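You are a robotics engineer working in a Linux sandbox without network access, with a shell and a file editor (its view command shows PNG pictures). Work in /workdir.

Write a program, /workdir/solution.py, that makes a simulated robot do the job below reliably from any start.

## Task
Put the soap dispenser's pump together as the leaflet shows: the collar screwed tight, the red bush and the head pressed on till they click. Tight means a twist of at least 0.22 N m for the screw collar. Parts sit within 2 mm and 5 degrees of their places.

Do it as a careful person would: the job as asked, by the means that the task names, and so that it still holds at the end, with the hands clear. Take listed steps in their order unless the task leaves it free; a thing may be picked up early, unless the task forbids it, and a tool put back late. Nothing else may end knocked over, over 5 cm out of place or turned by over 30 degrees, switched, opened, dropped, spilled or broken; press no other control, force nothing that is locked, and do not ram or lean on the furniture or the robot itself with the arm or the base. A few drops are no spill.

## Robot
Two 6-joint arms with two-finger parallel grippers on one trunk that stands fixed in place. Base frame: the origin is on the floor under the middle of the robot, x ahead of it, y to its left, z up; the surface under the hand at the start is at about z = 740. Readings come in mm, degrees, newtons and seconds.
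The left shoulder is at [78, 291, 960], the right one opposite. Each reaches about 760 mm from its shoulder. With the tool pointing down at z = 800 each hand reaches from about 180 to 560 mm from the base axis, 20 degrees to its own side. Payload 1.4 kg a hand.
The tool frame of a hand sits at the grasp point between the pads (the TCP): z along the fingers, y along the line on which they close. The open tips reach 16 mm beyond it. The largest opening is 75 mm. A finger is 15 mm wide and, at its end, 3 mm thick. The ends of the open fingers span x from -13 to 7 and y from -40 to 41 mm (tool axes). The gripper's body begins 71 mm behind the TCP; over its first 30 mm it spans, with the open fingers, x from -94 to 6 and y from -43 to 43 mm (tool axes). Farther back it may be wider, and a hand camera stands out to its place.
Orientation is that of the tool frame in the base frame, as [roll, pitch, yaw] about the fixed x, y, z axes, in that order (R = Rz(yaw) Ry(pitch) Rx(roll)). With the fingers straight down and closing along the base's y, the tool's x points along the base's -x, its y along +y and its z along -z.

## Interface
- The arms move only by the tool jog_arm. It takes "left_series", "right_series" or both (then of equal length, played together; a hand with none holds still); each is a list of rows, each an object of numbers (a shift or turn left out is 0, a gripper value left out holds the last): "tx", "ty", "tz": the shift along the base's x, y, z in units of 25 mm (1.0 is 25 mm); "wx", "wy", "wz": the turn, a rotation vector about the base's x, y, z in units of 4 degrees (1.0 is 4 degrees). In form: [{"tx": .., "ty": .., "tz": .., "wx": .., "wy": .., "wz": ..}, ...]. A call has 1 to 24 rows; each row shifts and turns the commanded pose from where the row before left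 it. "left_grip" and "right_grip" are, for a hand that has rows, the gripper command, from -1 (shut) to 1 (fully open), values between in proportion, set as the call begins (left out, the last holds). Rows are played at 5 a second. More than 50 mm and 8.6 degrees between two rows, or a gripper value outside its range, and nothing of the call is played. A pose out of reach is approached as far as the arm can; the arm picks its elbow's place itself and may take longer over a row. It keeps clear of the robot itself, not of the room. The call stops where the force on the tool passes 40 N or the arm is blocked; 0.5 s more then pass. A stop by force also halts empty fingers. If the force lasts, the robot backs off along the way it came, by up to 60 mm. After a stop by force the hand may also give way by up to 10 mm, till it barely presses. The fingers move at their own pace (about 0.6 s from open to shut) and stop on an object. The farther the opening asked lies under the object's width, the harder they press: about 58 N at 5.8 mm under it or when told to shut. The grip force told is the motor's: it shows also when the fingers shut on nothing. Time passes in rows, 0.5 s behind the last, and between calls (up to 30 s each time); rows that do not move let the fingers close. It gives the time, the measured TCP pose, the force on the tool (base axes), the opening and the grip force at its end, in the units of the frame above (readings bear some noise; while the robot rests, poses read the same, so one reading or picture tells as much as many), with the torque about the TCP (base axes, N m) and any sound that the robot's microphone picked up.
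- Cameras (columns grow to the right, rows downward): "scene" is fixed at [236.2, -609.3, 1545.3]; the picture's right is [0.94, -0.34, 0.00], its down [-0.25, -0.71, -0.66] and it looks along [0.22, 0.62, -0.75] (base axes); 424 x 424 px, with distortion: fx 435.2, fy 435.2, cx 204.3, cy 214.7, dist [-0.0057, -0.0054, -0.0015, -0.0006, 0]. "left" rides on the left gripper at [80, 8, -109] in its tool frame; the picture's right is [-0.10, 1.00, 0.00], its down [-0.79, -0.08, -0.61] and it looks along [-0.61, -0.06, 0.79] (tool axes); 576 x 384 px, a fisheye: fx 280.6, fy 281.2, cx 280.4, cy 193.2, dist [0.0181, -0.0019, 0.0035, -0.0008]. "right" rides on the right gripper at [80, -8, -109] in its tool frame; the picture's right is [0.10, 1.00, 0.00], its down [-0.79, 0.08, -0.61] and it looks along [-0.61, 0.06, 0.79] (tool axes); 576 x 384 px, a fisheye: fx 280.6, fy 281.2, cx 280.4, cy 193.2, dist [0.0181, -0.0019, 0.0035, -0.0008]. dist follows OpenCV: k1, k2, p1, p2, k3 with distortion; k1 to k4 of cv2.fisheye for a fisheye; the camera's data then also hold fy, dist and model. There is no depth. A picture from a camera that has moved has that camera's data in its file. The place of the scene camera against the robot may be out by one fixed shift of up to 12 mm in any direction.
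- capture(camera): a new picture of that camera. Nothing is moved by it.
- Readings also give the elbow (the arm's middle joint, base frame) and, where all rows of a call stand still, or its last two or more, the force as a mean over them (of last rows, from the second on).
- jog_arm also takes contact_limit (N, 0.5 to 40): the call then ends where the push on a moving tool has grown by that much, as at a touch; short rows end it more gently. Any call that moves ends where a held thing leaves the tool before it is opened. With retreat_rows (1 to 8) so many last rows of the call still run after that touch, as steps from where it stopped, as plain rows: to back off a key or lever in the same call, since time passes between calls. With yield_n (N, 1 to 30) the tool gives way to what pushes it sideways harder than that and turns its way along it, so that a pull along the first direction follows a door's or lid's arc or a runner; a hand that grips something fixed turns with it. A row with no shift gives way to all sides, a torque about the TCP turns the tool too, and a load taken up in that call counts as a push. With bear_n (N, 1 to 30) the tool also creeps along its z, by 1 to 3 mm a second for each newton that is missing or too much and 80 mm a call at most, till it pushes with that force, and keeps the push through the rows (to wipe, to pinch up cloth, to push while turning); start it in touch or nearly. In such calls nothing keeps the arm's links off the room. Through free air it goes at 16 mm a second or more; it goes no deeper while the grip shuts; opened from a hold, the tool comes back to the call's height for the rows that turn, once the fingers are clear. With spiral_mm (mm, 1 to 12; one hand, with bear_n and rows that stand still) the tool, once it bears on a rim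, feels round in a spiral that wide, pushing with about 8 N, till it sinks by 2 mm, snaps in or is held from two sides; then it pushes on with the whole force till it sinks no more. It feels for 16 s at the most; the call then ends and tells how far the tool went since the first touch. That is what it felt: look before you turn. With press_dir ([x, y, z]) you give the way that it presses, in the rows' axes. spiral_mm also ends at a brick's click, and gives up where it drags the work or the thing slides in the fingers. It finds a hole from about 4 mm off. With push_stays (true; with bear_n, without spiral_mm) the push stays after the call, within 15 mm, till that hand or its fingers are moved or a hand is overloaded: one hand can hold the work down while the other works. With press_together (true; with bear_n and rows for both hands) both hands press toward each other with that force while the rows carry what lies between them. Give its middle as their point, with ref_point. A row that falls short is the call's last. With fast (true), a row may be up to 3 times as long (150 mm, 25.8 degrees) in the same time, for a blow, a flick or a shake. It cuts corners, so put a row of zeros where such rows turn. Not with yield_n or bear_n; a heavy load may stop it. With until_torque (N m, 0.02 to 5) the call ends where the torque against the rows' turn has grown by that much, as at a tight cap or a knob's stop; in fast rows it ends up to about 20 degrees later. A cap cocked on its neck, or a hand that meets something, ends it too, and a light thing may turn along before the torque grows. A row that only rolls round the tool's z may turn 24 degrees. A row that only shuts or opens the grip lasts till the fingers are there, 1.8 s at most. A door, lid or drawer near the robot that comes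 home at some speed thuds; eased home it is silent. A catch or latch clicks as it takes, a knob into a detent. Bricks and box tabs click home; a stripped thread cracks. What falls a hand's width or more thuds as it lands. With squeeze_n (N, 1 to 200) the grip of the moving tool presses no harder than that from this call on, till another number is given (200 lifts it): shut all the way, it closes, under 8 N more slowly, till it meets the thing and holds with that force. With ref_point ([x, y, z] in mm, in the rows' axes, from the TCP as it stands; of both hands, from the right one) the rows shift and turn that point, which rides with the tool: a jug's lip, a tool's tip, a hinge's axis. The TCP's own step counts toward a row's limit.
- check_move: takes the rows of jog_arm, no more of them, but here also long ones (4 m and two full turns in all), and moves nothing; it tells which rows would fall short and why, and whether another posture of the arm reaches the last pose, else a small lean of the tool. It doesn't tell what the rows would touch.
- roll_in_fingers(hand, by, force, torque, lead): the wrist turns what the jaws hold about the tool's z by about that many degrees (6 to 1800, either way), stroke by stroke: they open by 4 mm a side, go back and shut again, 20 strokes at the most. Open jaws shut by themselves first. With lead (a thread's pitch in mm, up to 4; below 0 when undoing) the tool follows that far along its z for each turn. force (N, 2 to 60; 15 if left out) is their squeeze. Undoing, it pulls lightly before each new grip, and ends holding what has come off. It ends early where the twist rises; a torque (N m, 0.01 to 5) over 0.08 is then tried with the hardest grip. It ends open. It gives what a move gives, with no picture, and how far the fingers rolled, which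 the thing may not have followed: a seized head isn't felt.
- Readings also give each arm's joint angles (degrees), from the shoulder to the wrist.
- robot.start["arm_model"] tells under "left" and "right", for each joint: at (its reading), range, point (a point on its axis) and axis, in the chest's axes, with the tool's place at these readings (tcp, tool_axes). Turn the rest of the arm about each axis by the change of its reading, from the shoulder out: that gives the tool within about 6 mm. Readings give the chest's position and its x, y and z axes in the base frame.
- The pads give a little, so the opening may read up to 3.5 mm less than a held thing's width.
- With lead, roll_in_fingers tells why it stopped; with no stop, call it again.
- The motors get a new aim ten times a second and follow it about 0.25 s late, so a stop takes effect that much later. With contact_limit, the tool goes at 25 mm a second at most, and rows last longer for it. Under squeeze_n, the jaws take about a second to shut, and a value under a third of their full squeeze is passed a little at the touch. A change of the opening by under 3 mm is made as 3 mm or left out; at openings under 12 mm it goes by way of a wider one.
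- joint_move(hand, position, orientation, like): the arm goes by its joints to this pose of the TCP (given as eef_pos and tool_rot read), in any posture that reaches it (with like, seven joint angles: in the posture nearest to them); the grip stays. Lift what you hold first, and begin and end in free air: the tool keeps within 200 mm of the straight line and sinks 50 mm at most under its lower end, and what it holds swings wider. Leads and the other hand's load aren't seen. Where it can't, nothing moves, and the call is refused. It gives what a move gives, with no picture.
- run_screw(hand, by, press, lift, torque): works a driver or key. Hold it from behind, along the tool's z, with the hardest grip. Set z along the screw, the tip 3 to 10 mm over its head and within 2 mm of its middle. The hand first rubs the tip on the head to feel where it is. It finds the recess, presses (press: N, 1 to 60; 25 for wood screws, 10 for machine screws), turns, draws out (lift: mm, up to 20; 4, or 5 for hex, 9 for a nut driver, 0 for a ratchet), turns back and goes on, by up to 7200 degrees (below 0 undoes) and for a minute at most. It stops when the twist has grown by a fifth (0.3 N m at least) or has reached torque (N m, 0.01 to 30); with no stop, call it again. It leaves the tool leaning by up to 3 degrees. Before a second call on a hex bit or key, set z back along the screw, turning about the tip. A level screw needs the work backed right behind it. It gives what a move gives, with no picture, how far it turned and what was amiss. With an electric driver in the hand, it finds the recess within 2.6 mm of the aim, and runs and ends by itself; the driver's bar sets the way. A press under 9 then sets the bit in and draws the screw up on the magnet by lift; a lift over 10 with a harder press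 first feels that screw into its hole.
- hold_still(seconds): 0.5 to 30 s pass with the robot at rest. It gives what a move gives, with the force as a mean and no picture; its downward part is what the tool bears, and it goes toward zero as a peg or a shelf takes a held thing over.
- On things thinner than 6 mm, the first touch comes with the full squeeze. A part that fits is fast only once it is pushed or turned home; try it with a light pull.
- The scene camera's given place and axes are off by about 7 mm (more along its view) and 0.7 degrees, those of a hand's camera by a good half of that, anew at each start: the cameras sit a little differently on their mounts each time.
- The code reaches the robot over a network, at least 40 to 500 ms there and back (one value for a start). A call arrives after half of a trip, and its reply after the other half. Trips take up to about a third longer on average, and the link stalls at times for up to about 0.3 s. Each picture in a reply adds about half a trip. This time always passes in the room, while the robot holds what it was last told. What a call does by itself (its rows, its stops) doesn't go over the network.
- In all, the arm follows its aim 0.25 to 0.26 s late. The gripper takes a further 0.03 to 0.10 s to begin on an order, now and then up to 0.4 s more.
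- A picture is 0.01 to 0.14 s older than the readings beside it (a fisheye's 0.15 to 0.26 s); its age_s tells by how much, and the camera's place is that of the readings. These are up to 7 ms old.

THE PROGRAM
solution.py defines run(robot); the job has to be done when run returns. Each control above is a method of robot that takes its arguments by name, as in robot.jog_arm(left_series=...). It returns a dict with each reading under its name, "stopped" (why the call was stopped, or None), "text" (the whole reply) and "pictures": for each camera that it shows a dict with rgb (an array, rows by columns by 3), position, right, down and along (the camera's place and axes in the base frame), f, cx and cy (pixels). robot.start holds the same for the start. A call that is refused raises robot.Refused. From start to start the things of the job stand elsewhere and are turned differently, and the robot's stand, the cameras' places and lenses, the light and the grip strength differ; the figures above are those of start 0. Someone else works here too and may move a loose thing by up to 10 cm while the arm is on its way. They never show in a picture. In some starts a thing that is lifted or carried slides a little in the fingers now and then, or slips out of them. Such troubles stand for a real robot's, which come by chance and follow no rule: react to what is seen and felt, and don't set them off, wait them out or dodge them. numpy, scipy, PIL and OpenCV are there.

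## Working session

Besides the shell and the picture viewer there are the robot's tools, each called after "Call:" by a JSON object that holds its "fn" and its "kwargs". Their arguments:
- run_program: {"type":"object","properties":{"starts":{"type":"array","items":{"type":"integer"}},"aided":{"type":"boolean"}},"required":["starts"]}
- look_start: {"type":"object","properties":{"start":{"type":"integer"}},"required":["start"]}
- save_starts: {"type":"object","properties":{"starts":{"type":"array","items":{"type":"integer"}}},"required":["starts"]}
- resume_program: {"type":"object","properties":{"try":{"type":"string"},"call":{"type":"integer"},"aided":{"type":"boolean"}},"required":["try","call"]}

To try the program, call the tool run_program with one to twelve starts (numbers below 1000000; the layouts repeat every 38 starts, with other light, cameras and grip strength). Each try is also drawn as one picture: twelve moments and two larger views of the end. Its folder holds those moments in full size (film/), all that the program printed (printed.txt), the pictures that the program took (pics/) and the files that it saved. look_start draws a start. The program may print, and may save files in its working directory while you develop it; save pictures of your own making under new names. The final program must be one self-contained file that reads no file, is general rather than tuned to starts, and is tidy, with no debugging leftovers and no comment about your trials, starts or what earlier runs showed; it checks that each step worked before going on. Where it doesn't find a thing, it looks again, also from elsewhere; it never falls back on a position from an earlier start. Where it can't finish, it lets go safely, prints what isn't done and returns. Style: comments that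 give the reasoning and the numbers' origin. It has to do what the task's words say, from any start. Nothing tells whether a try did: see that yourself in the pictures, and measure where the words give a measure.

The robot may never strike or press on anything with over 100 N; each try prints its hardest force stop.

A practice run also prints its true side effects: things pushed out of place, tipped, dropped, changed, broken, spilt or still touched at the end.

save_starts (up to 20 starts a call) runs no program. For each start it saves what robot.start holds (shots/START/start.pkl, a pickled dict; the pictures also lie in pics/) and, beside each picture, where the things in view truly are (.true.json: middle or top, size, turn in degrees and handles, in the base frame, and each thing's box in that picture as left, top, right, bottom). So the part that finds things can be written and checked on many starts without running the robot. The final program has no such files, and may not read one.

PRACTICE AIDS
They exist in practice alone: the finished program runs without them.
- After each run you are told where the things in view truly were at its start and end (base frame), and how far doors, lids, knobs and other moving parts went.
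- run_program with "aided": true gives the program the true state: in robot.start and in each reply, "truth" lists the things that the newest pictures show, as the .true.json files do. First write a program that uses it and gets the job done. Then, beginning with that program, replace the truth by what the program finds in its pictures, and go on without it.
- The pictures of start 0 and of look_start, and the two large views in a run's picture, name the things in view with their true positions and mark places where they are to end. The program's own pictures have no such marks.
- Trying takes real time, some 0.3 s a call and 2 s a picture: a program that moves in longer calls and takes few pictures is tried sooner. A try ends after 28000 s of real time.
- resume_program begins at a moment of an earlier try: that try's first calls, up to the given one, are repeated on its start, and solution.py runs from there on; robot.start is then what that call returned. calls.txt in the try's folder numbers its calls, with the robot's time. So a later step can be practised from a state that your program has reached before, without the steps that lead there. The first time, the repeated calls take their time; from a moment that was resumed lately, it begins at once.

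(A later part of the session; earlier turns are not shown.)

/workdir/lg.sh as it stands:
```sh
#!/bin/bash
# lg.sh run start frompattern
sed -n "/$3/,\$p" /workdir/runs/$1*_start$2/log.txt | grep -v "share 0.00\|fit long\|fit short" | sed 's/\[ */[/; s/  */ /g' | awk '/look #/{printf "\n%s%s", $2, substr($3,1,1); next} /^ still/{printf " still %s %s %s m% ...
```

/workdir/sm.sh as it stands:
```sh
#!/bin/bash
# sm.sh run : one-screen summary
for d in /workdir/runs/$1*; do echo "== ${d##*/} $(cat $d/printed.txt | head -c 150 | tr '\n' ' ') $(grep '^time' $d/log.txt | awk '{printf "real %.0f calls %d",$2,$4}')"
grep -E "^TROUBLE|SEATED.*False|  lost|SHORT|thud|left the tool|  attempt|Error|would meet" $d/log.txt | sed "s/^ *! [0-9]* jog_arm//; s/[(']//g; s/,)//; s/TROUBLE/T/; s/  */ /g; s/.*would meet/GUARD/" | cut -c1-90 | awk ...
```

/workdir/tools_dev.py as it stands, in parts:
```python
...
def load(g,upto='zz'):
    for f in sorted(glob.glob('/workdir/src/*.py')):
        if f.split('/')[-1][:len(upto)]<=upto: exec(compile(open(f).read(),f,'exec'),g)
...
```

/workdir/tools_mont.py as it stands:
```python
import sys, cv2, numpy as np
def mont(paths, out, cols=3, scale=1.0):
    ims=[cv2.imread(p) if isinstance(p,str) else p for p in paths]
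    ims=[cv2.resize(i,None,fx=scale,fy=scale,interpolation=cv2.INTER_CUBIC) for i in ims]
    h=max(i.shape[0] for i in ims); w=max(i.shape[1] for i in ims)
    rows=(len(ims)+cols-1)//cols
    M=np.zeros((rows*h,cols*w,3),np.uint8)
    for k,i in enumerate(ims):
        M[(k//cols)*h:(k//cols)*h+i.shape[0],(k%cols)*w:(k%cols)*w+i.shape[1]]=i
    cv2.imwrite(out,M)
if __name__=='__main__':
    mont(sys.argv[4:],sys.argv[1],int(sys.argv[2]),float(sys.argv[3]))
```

Call:
{"fn": "run_program", "kwargs": {"starts": [208,209,210,211,212,213,214,215], "aided": true}}

```text
start 208: the program ran to its end; ended at 2332 s after 1093 calls; force stops 0; side effects: none; picture: runs/058_start208/film.png
truly, at the start (base frame, mm): soap dispenser middle [315.0, 117.0, 811.0], turned -43.0 degrees; seal ring middle [589.0, 77.0, 745.0], turned -96.0 degrees; pump barrel middle [518.0, 123.0, 780.0], turned -24.0 degrees; dip tube middle [349.0, -286.0, 789.0], turned -79.0 degrees; valve ball middle [371.0, 248.0, 746.0], turned -21.0 degrees; pump spring middle [552.0, -131.0, 758.0], turned -17.0 degrees; pump piston middle [337.0, -223.0, 785.0], turned -79.0 degrees; guide bush middle [382.0, 215.0, 747.0], turned 80.0 degrees; screw collar middle [239.0, -80.0, 751.0], turned 48.0 degrees; pump head middle [550.0, 345.0, 753.0], turned 105.0 degrees; drying board middle [326.0, -160.0, 777.0], turned -79.0 degrees; drying board middle [455.0, 250.0, 771.0], turned -90.0 degrees
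truly, at the end (base frame, mm): soap dispenser middle [248.0, 67.0, 769.0], turned 143.0 degrees; pump barrel middle [277.0, 104.0, 768.0], turned 149.0 degrees; pump piston middle [310.0, 148.0, 763.0], turned 150.0 degrees; guide bush middle [318.0, 159.0, 760.0], turned -19.0 degrees; screw collar middle [291.0, 121.0, 769.0], turned 141.0 degrees; pump head middle [319.0, 183.0, 756.0], turned 93.0 degrees; drying board middle [325.0, -171.0, 777.0], turned -79.0 degrees; drying board middle [455.0, 250.0, 771.0], turned -90.0 degrees
Gave up, as the head is not where it was.  Not done: put the head in.

start 209: the program ran to its end; ended at 2342 s after 1109 calls; force stops 0; side effects: none; picture: runs/058_start209/film.png
truly, at the start (base frame, mm): soap dispenser middle [516.0, -1.0, 811.0], turned -123.0 degrees; seal ring middle [405.0, -180.0, 753.0], turned -147.0 degrees; pump barrel middle [382.0, 281.0, 780.0], turned 126.0 degrees; dip tube middle [455.0, -348.0, 789.0], turned -90.0 degrees; valve ball middle [516.0, 310.0, 746.0], turned -31.0 degrees; pump spring middle [492.0, -225.0, 770.0], turned 164.0 degrees; pump piston middle [455.0, -284.0, 785.0], turned -90.0 degrees; guide bush middle [536.0, 98.0, 747.0], turned 63.0 degrees; screw collar middle [551.0, -281.0, 751.0], turned 21.0 degrees; pump head middle [357.0, -60.0, 753.0], turned -155.0 degrees; drying board middle [351.0, 143.0, 771.0], turned -103.0 degrees; drying board middle [455.0, -220.0, 777.0], turned -90.0 degrees
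truly, at the end (base frame, mm): soap dispenser middle [424.0, 1.0, 811.0], turned -129.0 degrees; pump barrel middle [424.0, 1.0, 858.0], turned 84.0 degrees; pump piston middle [424.0, 1.0, 903.0], turned -49.0 degrees; guide bush middle [424.0, 1.0, 900.0], turned 53.0 degrees; screw collar middle [424.0, 1.0, 880.0], turned -158.0 degrees; pump head middle [521.0, 233.0, 753.0], turned 27.0 degrees; drying board middle [455.0, -220.0, 777.0], turned -90.0 degrees; drying board middle [351.0, 143.0, 771.0], turned -103.0 degrees
Gave up, as the fingers did not close on the bottle.  Not done: put the head in.

start 210: the program ran to its end; ended at 1422 s after 885 calls; force stops 0; side effects: none; picture: runs/058_start210/film.png
truly, at the start (base frame, mm): soap dispenser middle [465.0, -37.0, 811.0], turned 32.0 degrees; seal ring middle [597.0, -72.0, 745.0], turned 105.0 degrees; pump barrel middle [417.0, 247.0, 780.0], turned 116.0 degrees; dip tube middle [508.0, -436.0, 789.0], turned -86.0 degrees; valve ball middle [485.0, 321.0, 746.0], turned -144.0 degrees; pump spring middle [406.0, -234.0, 758.0], turned 118.0 degrees; pump piston middle [504.0, -372.0, 785.0], turned -86.0 degrees; guide bush middle [522.0, 207.0, 759.0], turned -146.0 degrees; screw collar middle [604.0, -392.0, 751.0], turned -41.0 degrees; pump head middle [586.0, 214.0, 753.0], turned 12.0 degrees; drying board middle [505.0, 150.0, 771.0], turned -90.0 degrees; drying board middle [500.0, -308.0, 777.0], turned -86.0 degrees
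truly, at the end (base frame, mm): soap dispenser middle [359.0, 1.0, 811.0], turned 45.0 degrees; pump barrel middle [358.0, 2.0, 858.0], turned 59.0 degrees; pump piston middle [358.0, 2.0, 903.0], turned -39.0 degrees; guide bush middle [358.0, 2.0, 900.0], turned -152.0 degrees; screw collar middle [359.0, 1.0, 880.0], turned -4.0 degrees; pump head middle [363.0, -11.0, 937.0], turned 19.0 degrees; drying board middle [499.0, -308.0, 777.0], turned -87.0 degrees; drying board middle [505.0, 150.0, 771.0], turned -90.0 degrees
The pump is put together.

start 211: the program ran to its end; ended at 1794 s after 1127 calls; force stops 0; side effects: none; picture: runs/058_start211/film.png
truly, at the start (base frame, mm): soap dispenser middle [448.0, 74.0, 811.0], turned 59.0 degrees; seal ring middle [604.0, -224.0, 751.0], turned 9.0 degrees; pump barrel middle [551.0, 380.0, 780.0], turned 149.0 degrees; dip tube middle [538.0, -323.0, 789.0], turned -97.0 degrees; pump spring middle [651.0, -329.0, 758.0], turned 163.0 degrees; pump piston middle [545.0, -260.0, 785.0], turned -97.0 degrees; guide bush middle [632.0, -2.0, 747.0], turned 27.0 degrees; screw collar middle [478.0, -339.0, 758.0], turned 146.0 degrees; pump head middle [544.0, 210.0, 753.0], turned 160.0 degrees; drying board middle [553.0, -196.0, 777.0], turned -97.0 degrees; drying board middle [597.0, 165.0, 771.0], turned -105.0 degrees
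truly, at the end (base frame, mm): soap dispenser middle [353.0, -2.0, 811.0], turned 45.0 degrees; pump barrel middle [353.0, -2.0, 858.0], turned 90.0 degrees; pump piston middle [353.0, -2.0, 903.0], turned -151.0 degrees; guide bush middle [353.0, -2.0, 900.0], turned 70.0 degrees; screw collar middle [353.0, -2.0, 880.0], turned 78.0 degrees; pump head middle [366.0, -5.0, 937.0], turned 78.0 degrees; drying board middle [552.0, -196.0, 777.0], turned -97.0 degrees; drying board middle [597.0, 165.0, 771.0], turned -105.0 degrees
The pump is put together.

start 212: the program ran to its end; ended at 1748 s after 1003 calls; force stops 0; side effects: none; picture: runs/058_start212/film.png
truly, at the start (base frame, mm): soap dispenser middle [568.0, 39.0, 811.0], turned -105.0 degrees; seal ring middle [458.0, -32.0, 752.0], turned 81.0 degrees; pump barrel middle [565.0, 113.0, 780.0], turned 118.0 degrees; dip tube middle [494.0, -313.0, 789.0], turned -72.0 degrees; valve ball middle [529.0, 309.0, 758.0], turned -49.0 degrees; pump spring middle [427.0, 147.0, 758.0], turned -33.0 degrees; pump piston middle [475.0, -252.0, 785.0], turned -72.0 degrees; guide bush middle [590.0, 238.0, 747.0], turned 81.0 degrees; screw collar middle [405.0, -232.0, 758.0], turned -136.0 degrees; pump head middle [581.0, 343.0, 753.0], turned 146.0 degrees; drying board middle [456.0, -191.0, 777.0], turned -72.0 degrees; drying board middle [505.0, 250.0, 771.0], turned -90.0 degrees
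truly, at the end (base frame, mm): soap dispenser middle [349.0, 1.0, 811.0], turned -125.0 degrees; pump barrel middle [349.0, 1.0, 858.0], turned 114.0 degrees; pump piston middle [350.0, 1.0, 903.0], turned -34.0 degrees; guide bush middle [349.0, 1.0, 900.0], turned -61.0 degrees; screw collar middle [349.0, 1.0, 880.0], turned -105.0 degrees; pump head middle [362.0, -1.0, 937.0], turned 79.0 degrees; drying board middle [455.0, -190.0, 777.0], turned -72.0 degrees; drying board middle [505.0, 250.0, 771.0], turned -90.0 degrees
The pump is put together.

start 213: the program ran to its end; ended at 2792 s after 1310 calls; force stops 0; side effects: none; picture: runs/058_start213/film.png
truly, at the start (base frame, mm): soap dispenser middle [562.0, 5.0, 811.0], turned -46.0 degrees; seal ring middle [289.0, -37.0, 745.0], turned 146.0 degrees; pump barrel middle [534.0, 312.0, 780.0], turned -18.0 degrees; dip tube middle [455.0, -348.0, 789.0], turned -90.0 degrees; valve ball middle [455.0, 213.0, 746.0], turned 54.0 degrees; pump spring middle [540.0, -196.0, 758.0], turned 22.0 degrees; pump piston middle [455.0, -284.0, 785.0], turned -90.0 degrees; guide bush middle [537.0, 93.0, 747.0], turned 165.0 degrees; screw collar middle [551.0, -258.0, 751.0], turned -92.0 degrees; pump head middle [469.0, 143.0, 753.0], turned -100.0 degrees; drying board middle [398.0, 198.0, 771.0], turned -94.0 degrees; drying board middle [455.0, -220.0, 777.0], turned -90.0 degrees
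truly, at the end (base frame, mm): soap dispenser middle [367.0, 4.0, 811.0], turned -51.0 degrees; pump barrel middle [366.0, 3.0, 858.0], turned 71.0 degrees; pump piston middle [366.0, 3.0, 903.0], turned -49.0 degrees; guide bush middle [366.0, 3.0, 900.0], turned 156.0 degrees; screw collar middle [367.0, 4.0, 880.0], turned -66.0 degrees; pump head middle [379.0, 1.0, 937.0], turned 78.0 degrees; drying board middle [396.0, 199.0, 771.0], turned -95.0 degrees; drying board middle [457.0, -218.0, 777.0], turned -91.0 degrees
The pump is put together.

start 214: the program ran to its end; ended at 1582 s after 928 calls; force stops 0; side effects: none; picture: runs/058_start214/film.png
truly, at the start (base frame, mm): soap dispenser middle [550.0, -267.0, 811.0], turned 83.0 degrees; seal ring middle [642.0, -344.0, 745.0], turned -135.0 degrees; pump barrel middle [337.0, 306.0, 780.0], turned -96.0 degrees; dip tube middle [456.0, -424.0, 789.0], turned -90.0 degrees; valve ball middle [451.0, 85.0, 758.0], turned -162.0 degrees; pump spring middle [490.0, -90.0, 758.0], turned -85.0 degrees; pump piston middle [455.0, -360.0, 785.0], turned -90.0 degrees; guide bush middle [461.0, 165.0, 747.0], turned 102.0 degrees; screw collar middle [366.0, -207.0, 751.0], turned 177.0 degrees; pump head middle [374.0, 9.0, 753.0], turned -29.0 degrees; drying board middle [455.0, -296.0, 777.0], turned -90.0 degrees; drying board middle [399.0, 170.0, 771.0], turned -73.0 degrees
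truly, at the end (base frame, mm): soap dispenser middle [319.0, -82.0, 811.0], turned 114.0 degrees; pump barrel middle [318.0, -82.0, 858.0], turned -26.0 degrees; pump piston middle [318.0, -82.0, 903.0], turned -47.0 degrees; guide bush middle [318.0, -82.0, 900.0], turned 52.0 degrees; screw collar middle [319.0, -82.0, 880.0], turned -175.0 degrees; pump head middle [322.0, -94.0, 937.0], turned 20.0 degrees; drying board middle [454.0, -295.0, 777.0], turned -90.0 degrees; drying board middle [399.0, 170.0, 771.0], turned -73.0 degrees
The pump is put together.

start 215: the program ran to its end; ended at 1010 s after 505 calls; force stops 0; side effects: none; picture: runs/058_start215/film.png
truly, at the start (base frame, mm): soap dispenser middle [365.0, -81.0, 811.0], turned -8.0 degrees; seal ring middle [647.0, -403.0, 745.0], turned -26.0 degrees; pump barrel middle [473.0, 288.0, 780.0], turned 4.0 degrees; dip tube middle [533.0, -350.0, 789.0], turned -76.0 degrees; valve ball middle [526.0, 238.0, 758.0], turned 149.0 degrees; pump spring middle [636.0, 95.0, 758.0], turned -30.0 degrees; pump piston middle [517.0, -288.0, 785.0], turned -76.0 degrees; guide bush middle [544.0, -17.0, 747.0], turned -158.0 degrees; screw collar middle [653.0, 214.0, 751.0], turned -72.0 degrees; pump head middle [646.0, 22.0, 753.0], turned -10.0 degrees; drying board middle [562.0, 177.0, 771.0], turned -91.0 degrees; drying board middle [502.0, -226.0, 777.0], turned -76.0 degrees
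truly, at the end (base frame, mm): soap dispenser middle [365.0, -1.0, 811.0], turned 4.0 degrees; seal ring middle [364.0, -1.0, 881.0], turned 15.0 degrees; pump barrel middle [364.0, 0.0, 858.0], turned -45.0 degrees; valve ball middle [760.0, 56.0, 746.0], turned -71.0 degrees; pump spring middle [650.0, 98.0, 758.0], turned -25.0 degrees; pump piston middle [517.0, -288.0, 785.0], turned -76.0 degrees; guide bush middle [548.0, -23.0, 747.0], turned 174.0 degrees; screw collar middle [653.0, 214.0, 751.0], turned -72.0 degrees; pump head middle [683.0, 20.0, 752.0], turned 81.0 degrees; drying board middle [502.0, -226.0, 777.0], turned -76.0 degrees
Gave up, as no hand can get at the ball.  Not done: put the ball in; put the spring in; put the piston in; put the bush in; put the collar in; screw the collar tight; put the head in.
```

```bash
cd /workdir; ./sm.sh 058 16 2>&1 | cut -c1-170
```

```text
== 058_start208 Gave up, as the head is not where it was.  Not done: put the head in.  real 2560 calls 1093
   2x T ring DROP ring
   2x  lost ring 0.0
   2x SEATED ring False
   1x T piston DROP piston
   1x  lost piston 0.0
   1x SEATED piston False
   2x  None | heard: thud
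   1x T bush DROP bush
   1x  lost bush 0.0
   1x SEATED bush False
   1x T collar DROP collar
   1x  lost collar 0.0
   1x SEATED collar False
   1x T head DROP head
   1x  lost head 0.0
   1x SEATED head False
== 058_start209 Gave up, as the fingers did not close on the bottle.  Not done: put the head in.  real 2036 calls 1109
   2x  None | heard: thud
   2x T ring DROP ring
   2x  lost ring 0.0
   2x SEATED ring False
   1x T collar DROP collar
   1x  lost collar 0.0
   1x SEATED collar False
   1x T head DROP head
   2x  lost head 0.0
   1x SEATED head False
   1x T head the bottle is not to be seen in its place
   1x  stopped in row 13 left hand): the held thing left the tool; the commanded pose is now the
   1x T ) stopped in row 13 left hand): the held thing left the tool
   9x T ) the fingers did not close on the bottle
== 058_start210 The pump is put together.  real 1481 calls 885
   2x T ring DROP ring
   2x  lost ring 0.7
   2x SEATED ring False
   1x  None | heard: thud
   1x T tube DROP tube
   1x  lost tube 0.0
   1x SEATED tube False
   1x T piston DROP piston
   1x  lost piston 0.0
   1x SEATED piston False
== 058_start211 The pump is put together.  real 1783 calls 1127
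   2x T ring DROP ring
   2x  lost ring 0.0
   2x SEATED ring False
   5x  None | heard: thud
   1x T piston DROP piston
   1x  lost piston 0.0
   1x SEATED piston False
   1x T bush DROP bush
   1x  lost bush 0.0
   1x SEATED bush False
   1x T bush the bush is not where it was
   1x T collar DROP collar
   1x  lost collar 0.0
   1x SEATED collar False
   1x T head DROP head
   1x  lost head 0.0
== 058_start212 The pump is put together.  real 1709 calls 1003
   1x T ring the ring is not where it was
   5x  None | heard: thud
   2x T ring DROP ring
   1x  lost ring 0.0
   2x SEATED ring False
   1x  lost ring 0.7
   1x T barrel DROP barrel
   1x  lost barrel 0.0
   1x SEATED barrel False
   1x T tube DROP tube
   2x  lost tube 0.0
   2x SEATED tube False
   1x  stopped in row 5 right hand): the held thing left the tool; the commanded pose is now the
   1x T tube stopped in row 5 right hand): the held thing left the tool
   1x T bush DROP bush
   1x  lost bush 0.0
== 058_start213 The pump is put together.  real 2439 calls 1310
   2x T ring DROP ring
   2x  lost ring 0.0
   2x SEATED ring False
   3x  None | heard: thud
   1x T barrel DROP barrel
   1x  lost barrel 0.0
   2x SEATED barrel False
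   1x T barrel the barrel is not where it was
   1x T barrel the barrel is not to be found
   1x T tube DROP tube
   1x  lost tube 0.0
   1x SEATED tube False
   1x T spring DROP spring
   1x  lost spring 0.0
   1x SEATED spring False
   1x T head DROP head
== 058_start214 The pump is put together.  real 1731 calls 928
   2x  None | heard: thud
   2x T ring DROP ring
   2x  lost ring 0.0
   2x SEATED ring False
   1x T barrel DROP barrel
   1x  lost barrel 0.0
   1x SEATED barrel False
   1x T ball DROP ball
   1x  lost ball 0.0
   1x SEATED ball False
   1x T piston DROP piston
   1x  lost piston 0.0
   1x SEATED piston False
   1x T bush DROP bush
   1x  lost bush 0.3
   1x SEATED bush False
== 058_start215 Gave up, as no hand can get at the ball.  Not done: put the ball in; put the spring in; put the piston in; put the bush in; put the collar in; screw t rea
   1x  None | heard: thud
   2x T ring DROP ring
   2x  lost ring 0.0
   2x SEATED ring False
   1x T tube DROP tube
   1x  lost tube 0.0
   1x SEATED tube False
   1x T ball the ball is not where it was
   9x T ball no hand can get at the ball
```

```bash
cd /workdir && ./lg.sh 058 215 "DROP|TROUBLE|grasp|locate|search +ball|ball +belief|CHECK|shut|at grip" 190 | tail -42 | head -36
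```

```text
(no output)
```

```bash
cd /workdir && grep -n "CHECKPOINT head" runs/058_start209/log.txt; awk '/CHECKPOINT head/{f=1} f' runs/058_start209/log.txt | grep -v "^      \(fit\|try\)" | grep -v "   look" | cut -c1-190 | head -50
```

```text
1289:CHECKPOINT head call 730 real 1524 cpu 209
CHECKPOINT head call 730 real 1524 cpu 209
   locate head 2 0.92
      head    belief [357.91 -61.68 753.17] tilt 0.0 sd [0.65 0.71 0.45] truth [357.0, -60.0, 753.0] 0 [740.0, 765.0]
grasp head left cost 3.3 opening 46 pitch 25
   at grip False [ 0.79  0.23 -0.81  0.06  0.59 -0.45]
   shut 30.1 26.8
   in hand head lean 26 tips 14.3 opening 30.1 [11.99 -0.55 28.88]
DROP head [366.   -77.97 814.26]
TROUBLE ('head',) DROP head
   lost head 0.0
   seated head [False, None] [  0.56  -1.12 188.  ] tilt 0.1
SEATED head False
      bottle  belief [424.24  -0.05 812.04] tilt 0.1 sd [0.59 0.58 0.15] truth [424.0, 1.0, 811.0] 0 [740.0, 882.0]
   search head 0.92 [345.   -47.6  756.35] 91.0
   locate head 2 0.82
      head    belief [333.16 -34.46 752.39] tilt 89.8 sd [0.69 0.52 0.81] truth [333.0, -33.0, 752.0] 90 [728.0, 776.0]
grasp head right cost 3.9 opening 30 pitch 100
   at grip True [-0.14  0.23  0.18  0.23 -0.23  0.38]
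   shut 14.7 25.4
   in hand head lean 100 tips -1.7 opening 14.7 [-3.36  0.25  9.74]
      still head 201 share 0.92 was 0.88 moved 0.17
grasp head left cost 7.0 opening 46 pitch 30
   at grip True [-0.46  0.56  0.17 -0.12 -0.23  1.4 ]
   shut 30.1 26.5
      swing head 163 0.66 False [ 2.16 -0.19 -0.26  1.21 -0.22 -0.2 ]
   in hand head lean 30 tips 12.4 opening 30.1 [10.61  0.44 27.7 ]
TROUBLE ('head',) the bottle is not to be seen in its place
   ! 831 jog_arm stopped in row 13 (left hand): the held thing left the tool; the commanded pose is now the measured one | stopped in row 13 (left hand): the held thing left the tool; the co
TROUBLE () stopped in row 13 (left hand): the held thing left the tool
   lost head 0.0
   locate bottle 2 0.58
   locate bottle 2 0.63
   locate bottle 2 0.58
   locate bottle 2 0.62
   locate bottle 2 0.65
      bottle  belief [424.28  -0.57 811.01] tilt 0.0 sd [0.8  0.7  0.48] truth [424.0, 1.0, 811.0] 0 [740.0, 882.0]
station [424.28  -0.58] 40.06173329451251 4.888770036438758
station [350. -50.] 51.24047959825214 3.988642600038867
grasp bottle right cost 2.4 opening 46 pitch 15
   at grip True [-0.23  0.13  0.02 -0.04 -0.14  0.36]
   shut 39.5 32.2
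TROUBLE () the fingers did not close on the bottle
   locate bottle 2 0.73
   locate bottle 2 0.63
   locate bottle 2 0.72
      bottle  belief [423.54  -0.15 811.  ] tilt 0.0 sd [0.73 0.77 0.48] truth [424.0, 1.0, 811.0] 0 [740.0, 882.0]
station [423.53  -0.16] 39.65761879684183 4.882292907990535
station [350. -50.] 50.42072986381692 4.02269906763458
grasp bottle left cost 2.4 opening 46 pitch 15
   at grip True [ 0.05 -0.07  0.12  0.13 -0.05  0.24]
```

```bash
cd /workdir && cat lg.sh; grep -E "DROP|TROUBLE|grasp|locate|search +ball|ball +belief|CHECK|shut|at grip" runs/058_start215/log.txt | cut -c1-170 | tail -52 | head -30;  grep -n -B8 "the bottle is not to be seen" runs/058_start209/log.txt | cut -c1-150
```

```text
#!/bin/bash
# lg.sh run start frompattern
sed -n "/$3/,\$p" /workdir/runs/$1*_start$2/log.txt | grep -v "share 0.00\|fit long\|fit short" | sed 's/\[ */[/; s/  */ /g' | awk '/look #/{printf "\n%s%s", $2, substr($3,1,1); next} /^ still/{printf " still %s %s %s m%s;",$2,$5,$7,$9; next} /^ fit/{printf " %s %s %s s%s;", $2,$3,$5,$7; next} {printf "\n%s", $0}' | grep -v "^ *File\|^ *[~^]" | cut -c1-${4:-200}; echo
   locate barrel 2 0.95
grasp barrel left cost 2.1 opening 45.5 pitch 15
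   at grip True [-0.68  0.13 -0.46 -0.04  0.4   0.17]
   shut 30.4 11.4
CHECKPOINT tube call 270 real 571 cpu 113
   locate tube 2 0.93
grasp tube right cost 5.7 opening 30 pitch 15
   at grip True [-1.06 -0.11 -0.2   0.06  0.37 -0.53]
   shut 15.1 10.4
DROP tube [ 515.79 -262.1   840.8 ]
TROUBLE ('tube',) DROP tube
   locate tube 2 0.90
grasp tube right cost 7.5 opening 20 pitch 90
   at grip True [-0.19 -0.19  0.23  0.21 -0.3  -0.3 ]
   shut 5.4 11.4
grasp tube left cost 2.5 opening 30 pitch 30
   at grip True [ 0.43  0.42  0.08 -0.28  0.2  -1.1 ]
   shut 15.8 13.7
CHECKPOINT ball call 408 real 755 cpu 143
   locate ball 2 0.86
      ball    belief [513.72 238.7  757.85] tilt 0.0 sd [1.09 0.75 0.47] truth [526.0, 238.0, 758.0] 0 [752.0, 764.0]
grasp ball left cost 2.8 opening 26 pitch 15
TROUBLE ('ball',) the ball is not where it was
   locate ball 2 0.00
   search ball 0.71 [744.73  56.57 740.  ] 0.0
   locate ball 2 0.79
      ball    belief [745.4   59.32 745.88] tilt 0.0 sd [1.56 1.37 0.47] truth [760.0, 56.0, 746.0] 51 [736.0, 756.0]
TROUBLE ('ball',) no hand can get at the ball
   locate ball 2 0.78
      ball    belief [745.39  59.36 745.82] tilt 0.0 sd [1.52 1.34 0.47] truth [760.0, 56.0, 746.0] 51 [736.0, 756.0]
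1457-   look #275 left call 824
1458-      fit head 163 share 0.65 surprise 2.0 [ 2.05 -0.18 -0.22  1.22 -0.19 -0.15]
1459-      fit head* 164 share 0.66 surprise 1.6 [ 2.29 -0.25 -0.34  1.2  -0.21 -0.19]
1460-      fit head* 163 share 0.67 surprise 0.7 [ 2.46 -0.3  -0.43  1.22 -0.2  -0.15]
1461-      swing head 163 0.66 False [ 2.16 -0.19 -0.26  1.21 -0.22 -0.2 ]
1462-   in hand head lean 30 tips 12.4 opening 30.1 [10.61  0.44 27.7 ]
1463-   look #276 right call 827
1464-      fit bottle 14 share 1.18 surprise 1.6 [-0.94  1.6  -0.38  0.05  0.2   0.1 ]
1465:TROUBLE ('head',) the bottle is not to be seen in its place
```

```bash
cd /workdir && ./lg.sh 058 215 "CHECKPOINT ball" 170 | head -24; grep -n "heard" runs/058_start215/log.txt | cut -c1-100; cat ovm.py
```

```text
CHECKPOINT ball call 408 real 755 cpu 143
#152l
#153l
 try ball [514.31 238.26 751.91] 0.41 0.0 -> 0.0 0.86 0.62
 locate ball 2 0.86
#153l ball 31 1.00 s0.4;
 ball belief [513.72 238.7 757.85] tilt 0.0 sd [1.09 0.75 0.47] truth [526.0, 238.0, 758.0] 0 [752.0, 764.0]
grasp ball left cost 2.8 opening 26 pitch 15
#154l
TROUBLE ('ball',) the ball is not where it was
#155l
#156l
 try ball [517.08 236.97 751.91] 0.02 0.0 -> 0.0 0.00 0.00
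 locate ball 2 0.00
#157l bottle 185 0.98 s1.0;
#158l
#159l bottle 163 0.90 s1.2;
#160l bottle 91 1.04 s1.1;
#161l bottle 252 0.94 s1.3;
#162l bottle 210 0.93 s1.1;
#163r bottle 198 0.96 s0.7;
#164r bottle 13 0.63 s0.1;
#165r bottle 167 0.99 s0.4;
217:   ! 81 jog_arm None | heard: thud
import sys,glob
from tools_mont import mont
d=sorted(glob.glob('/workdir/runs/%s*/ov'%sys.argv[1]))[-1]; a,b=int(sys.argv[2]),int(sys.argv[3])
fs=[f for f in sorted(glob.glob(d+'/*.jpg')) if a<=int(f[-7:-4])<=b]
mont(fs,'/workdir/tmp/m.png',int(sys.argv[4]) if len(sys.argv)>4 else 4,float(sys.argv[5]) if len(sys.argv)>5 else .8)
```

```bash
cd /workdir && ls runs/058_start215/pics | sed -n '300,320p' | tr '\n' ' '; ls runs/058_start215/pics/*.png | wc -l; python3 - <<'EOF'
import glob,os,pickle
from tools_mont import mont
fs=sorted([f for f in glob.glob('runs/058_start215/pics/*.png') if not os.path.basename(f).startswith('000')],key=lambda f:int(os.path.basename(f).split('_')[0]))
print(len(fs),fs[151:156])
mont(fs[151:155],'tmp/m.png',2,1.0)
for k in range(151,158):
    t=pickle.load(open('runs/058_start215/ov/%03d.pkl'%k,'rb'))['truth']; print(k,t['ball']['centre'])
EOF
```

```text
444_right.png 446_right.json 446_right.png 450_right.json 450_right.png 451_left.json 451_left.png 455_right.json 455_right.png 459_left.json 459_left.png 461_left.json 461_left.png 464_left.json 464_left.png 469_left.json 469_left.png 471_left.json 471_left.png 474_left.json 474_left.png 189
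186 ['runs/058_start215/pics/459_left.png', 'runs/058_start215/pics/461_left.png', 'runs/058_start215/pics/464_left.png', 'runs/058_start215/pics/469_left.png', 'runs/058_start215/pics/471_left.png']
151 [526.0, 238.0, 758.0]
152 [526.0, 238.0, 758.0]
153 [526.0, 238.0, 758.0]
154 [762.0, 60.0, 746.0]
155 [760.0, 56.0, 746.0]
156 [760.0, 56.0, 746.0]
157 [760.0, 56.0, 746.0]
```

```bash
cd /workdir && sed -n '406,420p' runs/058_start215/calls.txt | cut -c1-200; python3 - <<'EOF'
import glob,os,pickle
from tools_mont import mont
fs=sorted([f for f in glob.glob('runs/058_start215/pics/*.png') if not os.path.basename(f).startswith('000')],key=lambda f:int(os.path.basename(f).split('_')[0]))
s=[f for f in fs if 405<=int(os.path.basename(f).split('_')[0])<=424]; print(s)
mont(s[:4],'tmp/m.png',2,1.0)
for k in range(100,158,3):
    try:
        t=pickle.load(open('runs/058_start215/ov/%03d.pkl'%k,'rb'))['truth']; print(k,t['head']['centre'],t['spring']['centre'],t['bush']['centre'],end=' | ')
    except Exception as e: pass
EOF
```

```text
406 811.8 s jog_arm
407 816.3 s jog_arm
408 816.8 s capture
409 822.6 s jog_arm
410 826.2 s jog_arm
411 827.5 s jog_arm
412 828.0 s capture
413 831.0 s jog_arm
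414 831.5 s capture
415 837.5 s jog_arm
416 840.0 s jog_arm
417 840.6 s capture
418 843.2 s jog_arm
419 844.8 s jog_arm
420 846.7 s jog_arm
['runs/058_start215/pics/406_left.png', 'runs/058_start215/pics/412_left.png', 'runs/058_start215/pics/415_right.png', 'runs/058_start215/pics/417_left.png', 'runs/058_start215/pics/418_right.png', 'runs/058_start215/pics/420_left.png', 'runs/058_start215/pics/421_right.png']
100 [653.0, 25.0, 753.0] [636.0, 95.0, 758.0] [544.0, -17.0, 747.0] | 103 [653.0, 25.0, 753.0] [636.0, 95.0, 758.0] [544.0, -17.0, 747.0] | 106 [653.0, 25.0, 753.0] [636.0, 95.0, 758.0] [544.0, -17.0, 747.0] | 109 [653.0, 25.0, 753.0] [636.0, 95.0, 758.0] [544.0, -17.0, 747.0] | 112 [653.0, 25.0, 753.0] [636.0, 95.0, 758.0] [544.0, -17.0, 747.0] | 115 [653.0, 25.0, 753.0] [636.0, 95.0, 758.0] [544.0, -17.0, 747.0] | 118 [653.0, 25.0, 753.0] [636.0, 95.0, 758.0] [544.0, -17.0, 747.0] | 121 [653.0, 25.0, 753.0] [636.0, 95.0, 758.0] [544.0, -17.0, 747.0] | 124 [653.0, 25.0, 753.0] [636.0, 95.0, 758.0] [544.0, -17.0, 747.0] | 127 [653.0, 25.0, 753.0] [636.0, 95.0, 758.0] [544.0, -17.0, 747.0] | 130 [653.0, 25.0, 753.0] [636.0, 95.0, 758.0] [544.0, -17.0, 747.0] | 133 [653.0, 25.0, 753.0] [636.0, 95.0, 758.0] [544.0, -17.0, 747.0] | 136 [653.0, 25.0, 753.0] [636.0, 95.0, 758.0] [544.0, -17.0, 747.0] | 139 [653.0, 25.0, 753.0] [636.0, 95.0, 758.0] [544.0, -17.0, 747.0] | 142 [653.0, 25.0, 753.0] [636.0, 95.0, 758.0] [544.0, -17.0, 747.0] | 145 [653.0, 25.0, 753.0] [636.0, 95.0, 758.0] [544.0, -17.0, 747.0] | 148 [653.0, 25.0, 753.0] [636.0, 95.0, 758.0] [544.0, -17.0, 747.0] | 151 [653.0, 25.0, 753.0] [636.0, 95.0, 758.0] [544.0, -17.0, 747.0] | 154 [653.0, 25.0, 753.0] [636.0, 95.0, 758.0] [544.0, -17.0, 747.0] | 157 [683.0, 20.0, 752.0] [650.0, 98.0, 758.0] [548.0,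 -23.0, 747.0] | 
```

```bash
cd /workdir && ls runs/058_start215/pics/*.png | xargs -n1 basename | sort -n | tr '\n' ' ' | cut -c1-300; grep -c capture runs/058_start215/calls.txt; grep "look #15[0-7]" runs/058_start215/log.txt; python3 - <<'EOF'
import glob,os,pickle
from tools_mont import mont
import numpy as np
np.set_printoptions(suppress=True,precision=0)
fs=sorted([f for f in glob.glob('runs/058_start215/pics/*.png') if not os.path.basename(f).startswith('000')],key=lambda f:int(os.path.basename(f).split('_')[0]))
mont([fs[k-1] for k in (152,153,154,155)],'tmp/m.png',2,1.0)
for k in range(150,157):
    d=pickle.load(open('runs/058_start215/ov/%03d.pkl'%k,'rb')); print(k,d['side'],{s:(T[:3,3],T[:3,2]*100) for s,(T,o) in d['tools'].items()})
EOF
```

```text
000_left.png 000_right.png 000_scene.png 001_left.png 002_right.png 006_left.png 008_left.png 011_left.png 013_left.png 016_left.png 018_left.png 022_right.png 024_right.png 027_right.png 030_right.png 032_right.png 035_right.png 038_right.png 040_right.png 044_right.png 046_right.png 049_right.png 
186
   look #150 left call 405
   look #151 right call 408
   look #152 left call 412
   look #153 left call 414
   look #153 left call 414
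   look #154 left call 417
   look #155 left call 422
   look #156 left call 424
   look #157 left call 426
150 left {'left': (array([351.,   1., 946.]), array([ 34., -35., -87.])), 'right': (array([289., -54., 973.]), array([ 62.,  61., -50.]))}
151 right {'right': (array([304.,  56., 905.]), array([   5.,   -6., -100.])), 'left': (array([ 298.,  339., 1019.]), array([ 22.,  -3., -98.]))}
152 left {'left': (array([552., 188., 812.]), array([ 43.,  -2., -90.])), 'right': (array([ 297., -340., 1019.]), array([ 19.,  -1., -98.]))}
153 left {'left': (array([542., 265., 794.]), array([ 42.,  -9., -90.])), 'right': (array([ 297., -340., 1019.]), array([ 19.,  -1., -98.]))}
154 left {'left': (array([498., 242., 802.]), array([ 24.,  -5., -97.])), 'right': (array([ 297., -340., 1019.]), array([ 19.,  -1., -98.]))}
155 left {'left': (array([548., 191., 804.]), array([ 42.,  -1., -91.])), 'right': (array([ 296., -340., 1019.]), array([ 19.,  -1., -98.]))}
156 left {'left': (array([544., 271., 789.]), array([ 41.,  -9., -91.])), 'right': (array([ 296., -340., 1019.]), array([ 19.,  -1., -98.]))}
```

View /workdir/tmp/m.png

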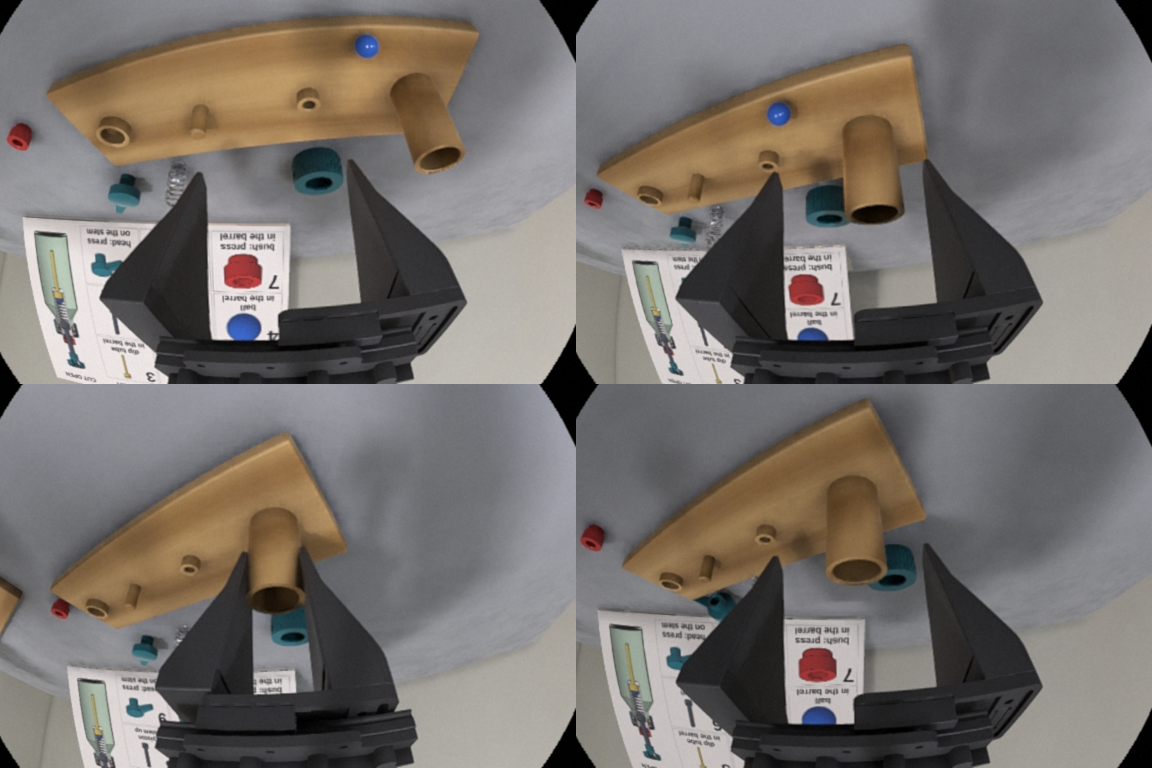

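```bash
cd /workdir && cat src/g_room.py; grep -n "fingers(" src/*.py | grep -v "def "
```

```text
# ======================================================================================
# Keeping clear: the arms as balls, against the things as the belief has them.
# ======================================================================================

STAND = [box('grey', (-200, 165), (-380, 380), (0, 905), 200)] + [
    cup('grey', 75, 0, 895, 1020, (x, y, 0)) for x, y, _ in SHOULDERS.values()]
FAR = 40.0          # clearances are told up to this
LOT = np.random.default_rng(0)


def finger_balls(opening):
    """Balls (x, y, z, radius) that fill the two fingers, in the tool's frame."""
    balls = []
    for z in (14.5, 12, 9, 5, 0, -6, -13, -22, -33, -46):
        radius = np.interp(z, (-58, -13, 16), (11, 3.1, 1.3))
        near, far = np.interp(z, (-58, 16), (9.5, 7)) - radius, np.interp(z, (-58, 16), (-68, -5.5)) + radius
        y = opening / 2 + radius + np.interp(z, (-58, 16), (2, 0))
        for x in np.linspace(near, far, int((near - far) / max(2 * radius, 4)) + 2):
            balls += [(x, y, z, radius), (x, -y, z, radius)]
    return np.array(balls)


def arm_balls(side, opening):
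    """Balls round an arm, by link.  The hand has the fingers, their roots, the plate that these run on,
    the motor and the camera on its bracket.  The balls are a little larger than what they stand for."""
    roots = [(x, y, -63, 13.5) for x in np.linspace(-84, -1, 7) for y in (opening / 2 + 15, -opening / 2 - 15)]
    plate = [(x, y, -85, 19) for x in np.linspace(-79, -9, 4) for y in np.linspace(-29, 29, 4)]
    motor = [(-44, 0, -115, 38), (-44, 0, -145, 40)]
    camera = [(x, MOUNTS[side][1, 3], z, radius) for x, z, radius in ((84, -113, 26), (55, -128, 12), (30, -130, 12), (5, -130, 12))]
    return {1: np.array([(0, 0, z, 50) for z in (180, 220)]),
            2: np.array([(0, 0, 10, 54), (-38, 0, 40, 78), (-42, 0, 90, 50), (-33, 0, 130, 42), (-23, 0, 170, 40),
                         (-10, 0, 210, 42), (0, 0, 252, 48)]),
            4: np.array([(0, 0, 0, 44), (-38, 0, 0, 38), (-72, 0, 0, 38)]),
            6: np.vstack([finger_balls(opening), roots, plate, motor, camera])}


def load_balls(name):
    """Balls round a carried thing, in its own frame."""
    balls = []
    for solid in SHAPES[name]:
        if isinstance(solid, Round):
            ends = min(solid.radius / 2, (solid.high - solid.low) / 2)
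            heights = np.linspace(solid.low + ends, solid.high - ends, int((solid.high - solid.low) / 10) + 2)
            balls += [(0, 0, z, solid.radius) for z in heights]
        else:
            balls += [(*corner, 3) for corner in solid.corners]
    return np.array(balls)


def placed_balls(arm, q, opening, with_load, as_read=False):
    """Centres (posture, ball, xyz) and radii of an arm's balls for a stack of postures: where they
    truly are, or where the robot takes them to be."""
    frames, sets = pose(SHOULDERS[arm.side]) @ links(q) if as_read else arm.frames(q), arm_balls(arm.side, opening)
    if with_load and arm.load:
        balls = load_balls(arm.load)
        sets[6] = np.vstack([sets[6], np.c_[carry(arm.belief.values[arm.load], balls[:, :3]), balls[:, 3]]])
    centres = [np.einsum('nij,mj->nmi', frames[:, k, :3, :3], balls[:, :3]) + frames[:, k, None, :3, 3]
               for k, balls in sets.items()]
    return np.concatenate(centres, 1), np.concatenate([balls[:, 3] for balls in sets.values()])


def ball_clearance(centres, radii, bodies):
    """The least distance, for each row of balls, to the bodies [(solids, pose)]."""
    out = np.full(centres.shape[:2], FAR)
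    radii = np.broadcast_to(radii, out.shape)
    for solids, T in bodies:
        back = inverse(T)
        for solid in solids:
            near = norm(centres - carry(T, solid.middle)) < solid.extent + radii + FAR
            if near.any():
                out[near] = np.minimum(out[near], solid.distance(carry(back, centres[near])) - radii[near])
    return out.min(1)


def standing(belief, skip=()):
    """The things that aren't in a hand, as (solids, pose)."""
    return [(SHAPES[name], belief.at(name)) for name in SHAPES if {None, *SIDES, *skip}.isdisjoint(belief.chain(name))]


def clearance(arm, q, opening=None, skip=(), with_load=False, mind_other=True):
    """How far the arm stays from everything, in each of a stack of postures (-FAR if NaN)."""
    out, real = np.full(len(q), -FAR), ~np.isnan(q).any(1)
    opening = arm.opening if opening is None else opening
    if real.any():
        centres, radii = placed_balls(arm, q[real], opening, with_load)
        least = np.minimum((centres[..., 2] - radii).min(1) - TABLE,
                           ball_clearance(centres, radii, standing(arm.belief, skip) + [(STAND, np.eye(4))]))
        out[real] = np.minimum(least, apart(arm, q[real], opening, arm.other.q[None], None, with_load) if mind_other else FAR)
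    return out


def apart(arm, q, opening, others, other_opening=None, with_load=False):
    """How far the arm, in each of the postures q, stays from the other arm in all the postures
    `others`; without an opening given, the other one is as it is, load and all.  The robot stops
    an arm that by its own readings would meet the other behind the hand, so that counts too."""
    def placed(as_read):
        return (placed_balls(arm, q, opening, with_load, as_read),
                placed_balls(arm.other, others, other_opening or arm.other.opening, not other_opening, as_read))

    def least(ours, theirs, mine=None, yours=None):
        gaps = cdist(ours[0][:, :mine].reshape(-1, 3), theirs[0][:, :yours].reshape(-1, 3)) - np.tile(theirs[1][:yours], len(others))
        return (gaps.min(1).reshape(len(q), -1) - ours[1][:mine]).min(1)

    read, behind = placed(True), sum(len(balls) for link, balls in arm_balls(arm.side, OPEN).items() if link < 6)
    guarded = np.minimum(least(*read, mine=behind), least(*read, yours=behind))
    return np.minimum(least(*placed(False)), guarded - arm.shy - arm.other.shy)


def route(arm, goal, room=14.0):
    """Postures that take the arm and its load to the posture `goal`, `room` mm clear of everything
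    (less close to either end, if it begins or ends in a tight place).  None if there is no way."""
    # The sag under the bottle's weight is known to some 8 mm only.
    ends, room = np.array([arm.q, goal]), room + 10 * (arm.load == 'bottle')
    tight, tools = clearance(arm, ends, with_load=True), arm.frames(ends)[:, 6]

    def clear(q):
        away = norm(arm.frames(q)[:, 6, None, :3, 3] - tools[:, :3, 3])
        return clearance(arm, q, with_load=True) >= np.minimum(room, (tight - 1.5 + 0.1 * away).min(1))

    def free(a, b):
        q = a + (b - a) * np.linspace(0, 1, int(np.abs(b - a).max() / 1.2) + 2)[:, None]
        return clear(np.vstack([q[1:3], q[::7], q[-3:]])).all() and clear(q).all()

    if tight[1] < 0:
        return None
    if free(*ends):
        return [goal]
    # Stops on the way: drawn up or back from either end, and scattered round the ends and home.
    # The shortest way over them is tried, and a leg that proves blocked is struck out.
    drawn = np.array([shifted(T, d * way) for T in tools for d in (20, 50, 90, 140)
                      for way in (EZ, -T[:3, 2], unit(EZ - T[:3, 2]))])
    raised = [q + (0, -lift, fold, lift - fold, 0, 0) for q in ends for lift, fold in ((10, 0), (20, 0), (25, 20), (40, 30))]
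    scattered = LOT.normal([*ends, HOME[arm.side]], (20, 12, 15, 20, 20, 20), (40, 3, 6))
    stops = np.clip(np.vstack([arm.motors_for(drawn), raised, HOME[arm.side], *scattered]), *RANGES.T)
    stops = np.vstack([ends, stops[clear(stops)]])
    legs, tried = cdist(*[stops * (1, 1, 0.8, 0.5, 0.4, 0.15)] * 2) ** 1.2 + 8, set()
    while len(tried) < 400:
        before = dijkstra(legs, indices=1, return_predecessors=True)[1]
        way = [0]
        while before[way[-1]] >= 0:
            way.append(before[way[-1]])
        if way[-1] != 1:
            return None
        for a, b in zip(way, way[1:]):
            if (a, b) not in tried:
                tried.add((a, b))
                if not free(stops[a], stops[b]):
                    legs[a, b] = legs[b, a] = np.inf
                    break
        else:
            return list(stops[way[1:]])
    return None


def bearing(arm, point):
    """The direction of a point from an arm's shoulder."""
    x, y, _ = point - SHOULDERS[arm.side]
    return np.degrees(np.arctan2(y, x))


def hand_turn(heading, pitch):
    """The hand with its fingers down, then swung forward by `pitch`, seen to face `heading`."""
    return turn(heading * EZ) @ turn(-pitch * EY) @ np.diag([-1.0, 1, -1])


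# Where an arm waits: above its own side of the table, clear of the middle.
HOME = {side: joints_for(pose((250, 40 * sign, 60), hand_turn(0, 15))) for side, sign in zip(SIDES, (1, -1))}


def travel(arm, goal, pace=35.0, opening=None):
    """Takes the arm to a posture by a free way; there the fingers go to `opening`.  If there is no
    way, the other arm goes home first; failing that, a narrower way will do."""
    if np.isnan(goal).any():
        raise Trouble('a place is out of reach of the %s arm' % arm.side)
    if norm(goal - arm.q) > 1.5:
        path = route(arm, goal)
        if path is None:
            away = route(arm.other, HOME[arm.other.side])
            if away is not None:
                arm.other.follow(away, pace)
            path = route(arm, goal) or route(arm, goal, 7.0)
        if path is None:
            raise Trouble('no free way for the %s arm' % arm.side)
        arm.follow(path, pace)
    if opening is not None and abs(opening - arm.opening) > 2:
        arm.fingers(opening)


def make_way(arm, postures):
    """Sends the other arm home if it is near where this one is going."""
    if apart(arm, postures, OPEN, arm.other.q[None], with_load=True).min() < 35:
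        travel(arm.other, HOME[arm.other.side])
src/g_room.py:188:        arm.fingers(opening)
src/j_hands.py:171:    arm.fingers(grip.opening)
src/j_hands.py:181:    arm.fingers(0, HOLDS[name][2])
src/j_hands.py:185:        arm.fingers(grip.opening)
src/j_hands.py:282:    giver.fingers(giver.width + 7)
src/j_hands.py:311:    arm.fingers(arm.width + play)
src/j_hands.py:314:        arm.fingers(arm.opening - 0.5)
src/l_screw.py:55:    holder.fingers(OPEN)
src/l_screw.py:62:    holder.fingers(0, 50)
src/l_screw.py:75:    arm.fingers(0, 55)
src/l_screw.py:119:        arm.fingers(0, 20)
src/l_screw.py:126:        arm.fingers(WIDE)
src/l_screw.py:133:    arm.other.fingers(OPEN)
src/m_job.py:165:        arm.fingers(min(arm.opening + 15, OPEN))
```

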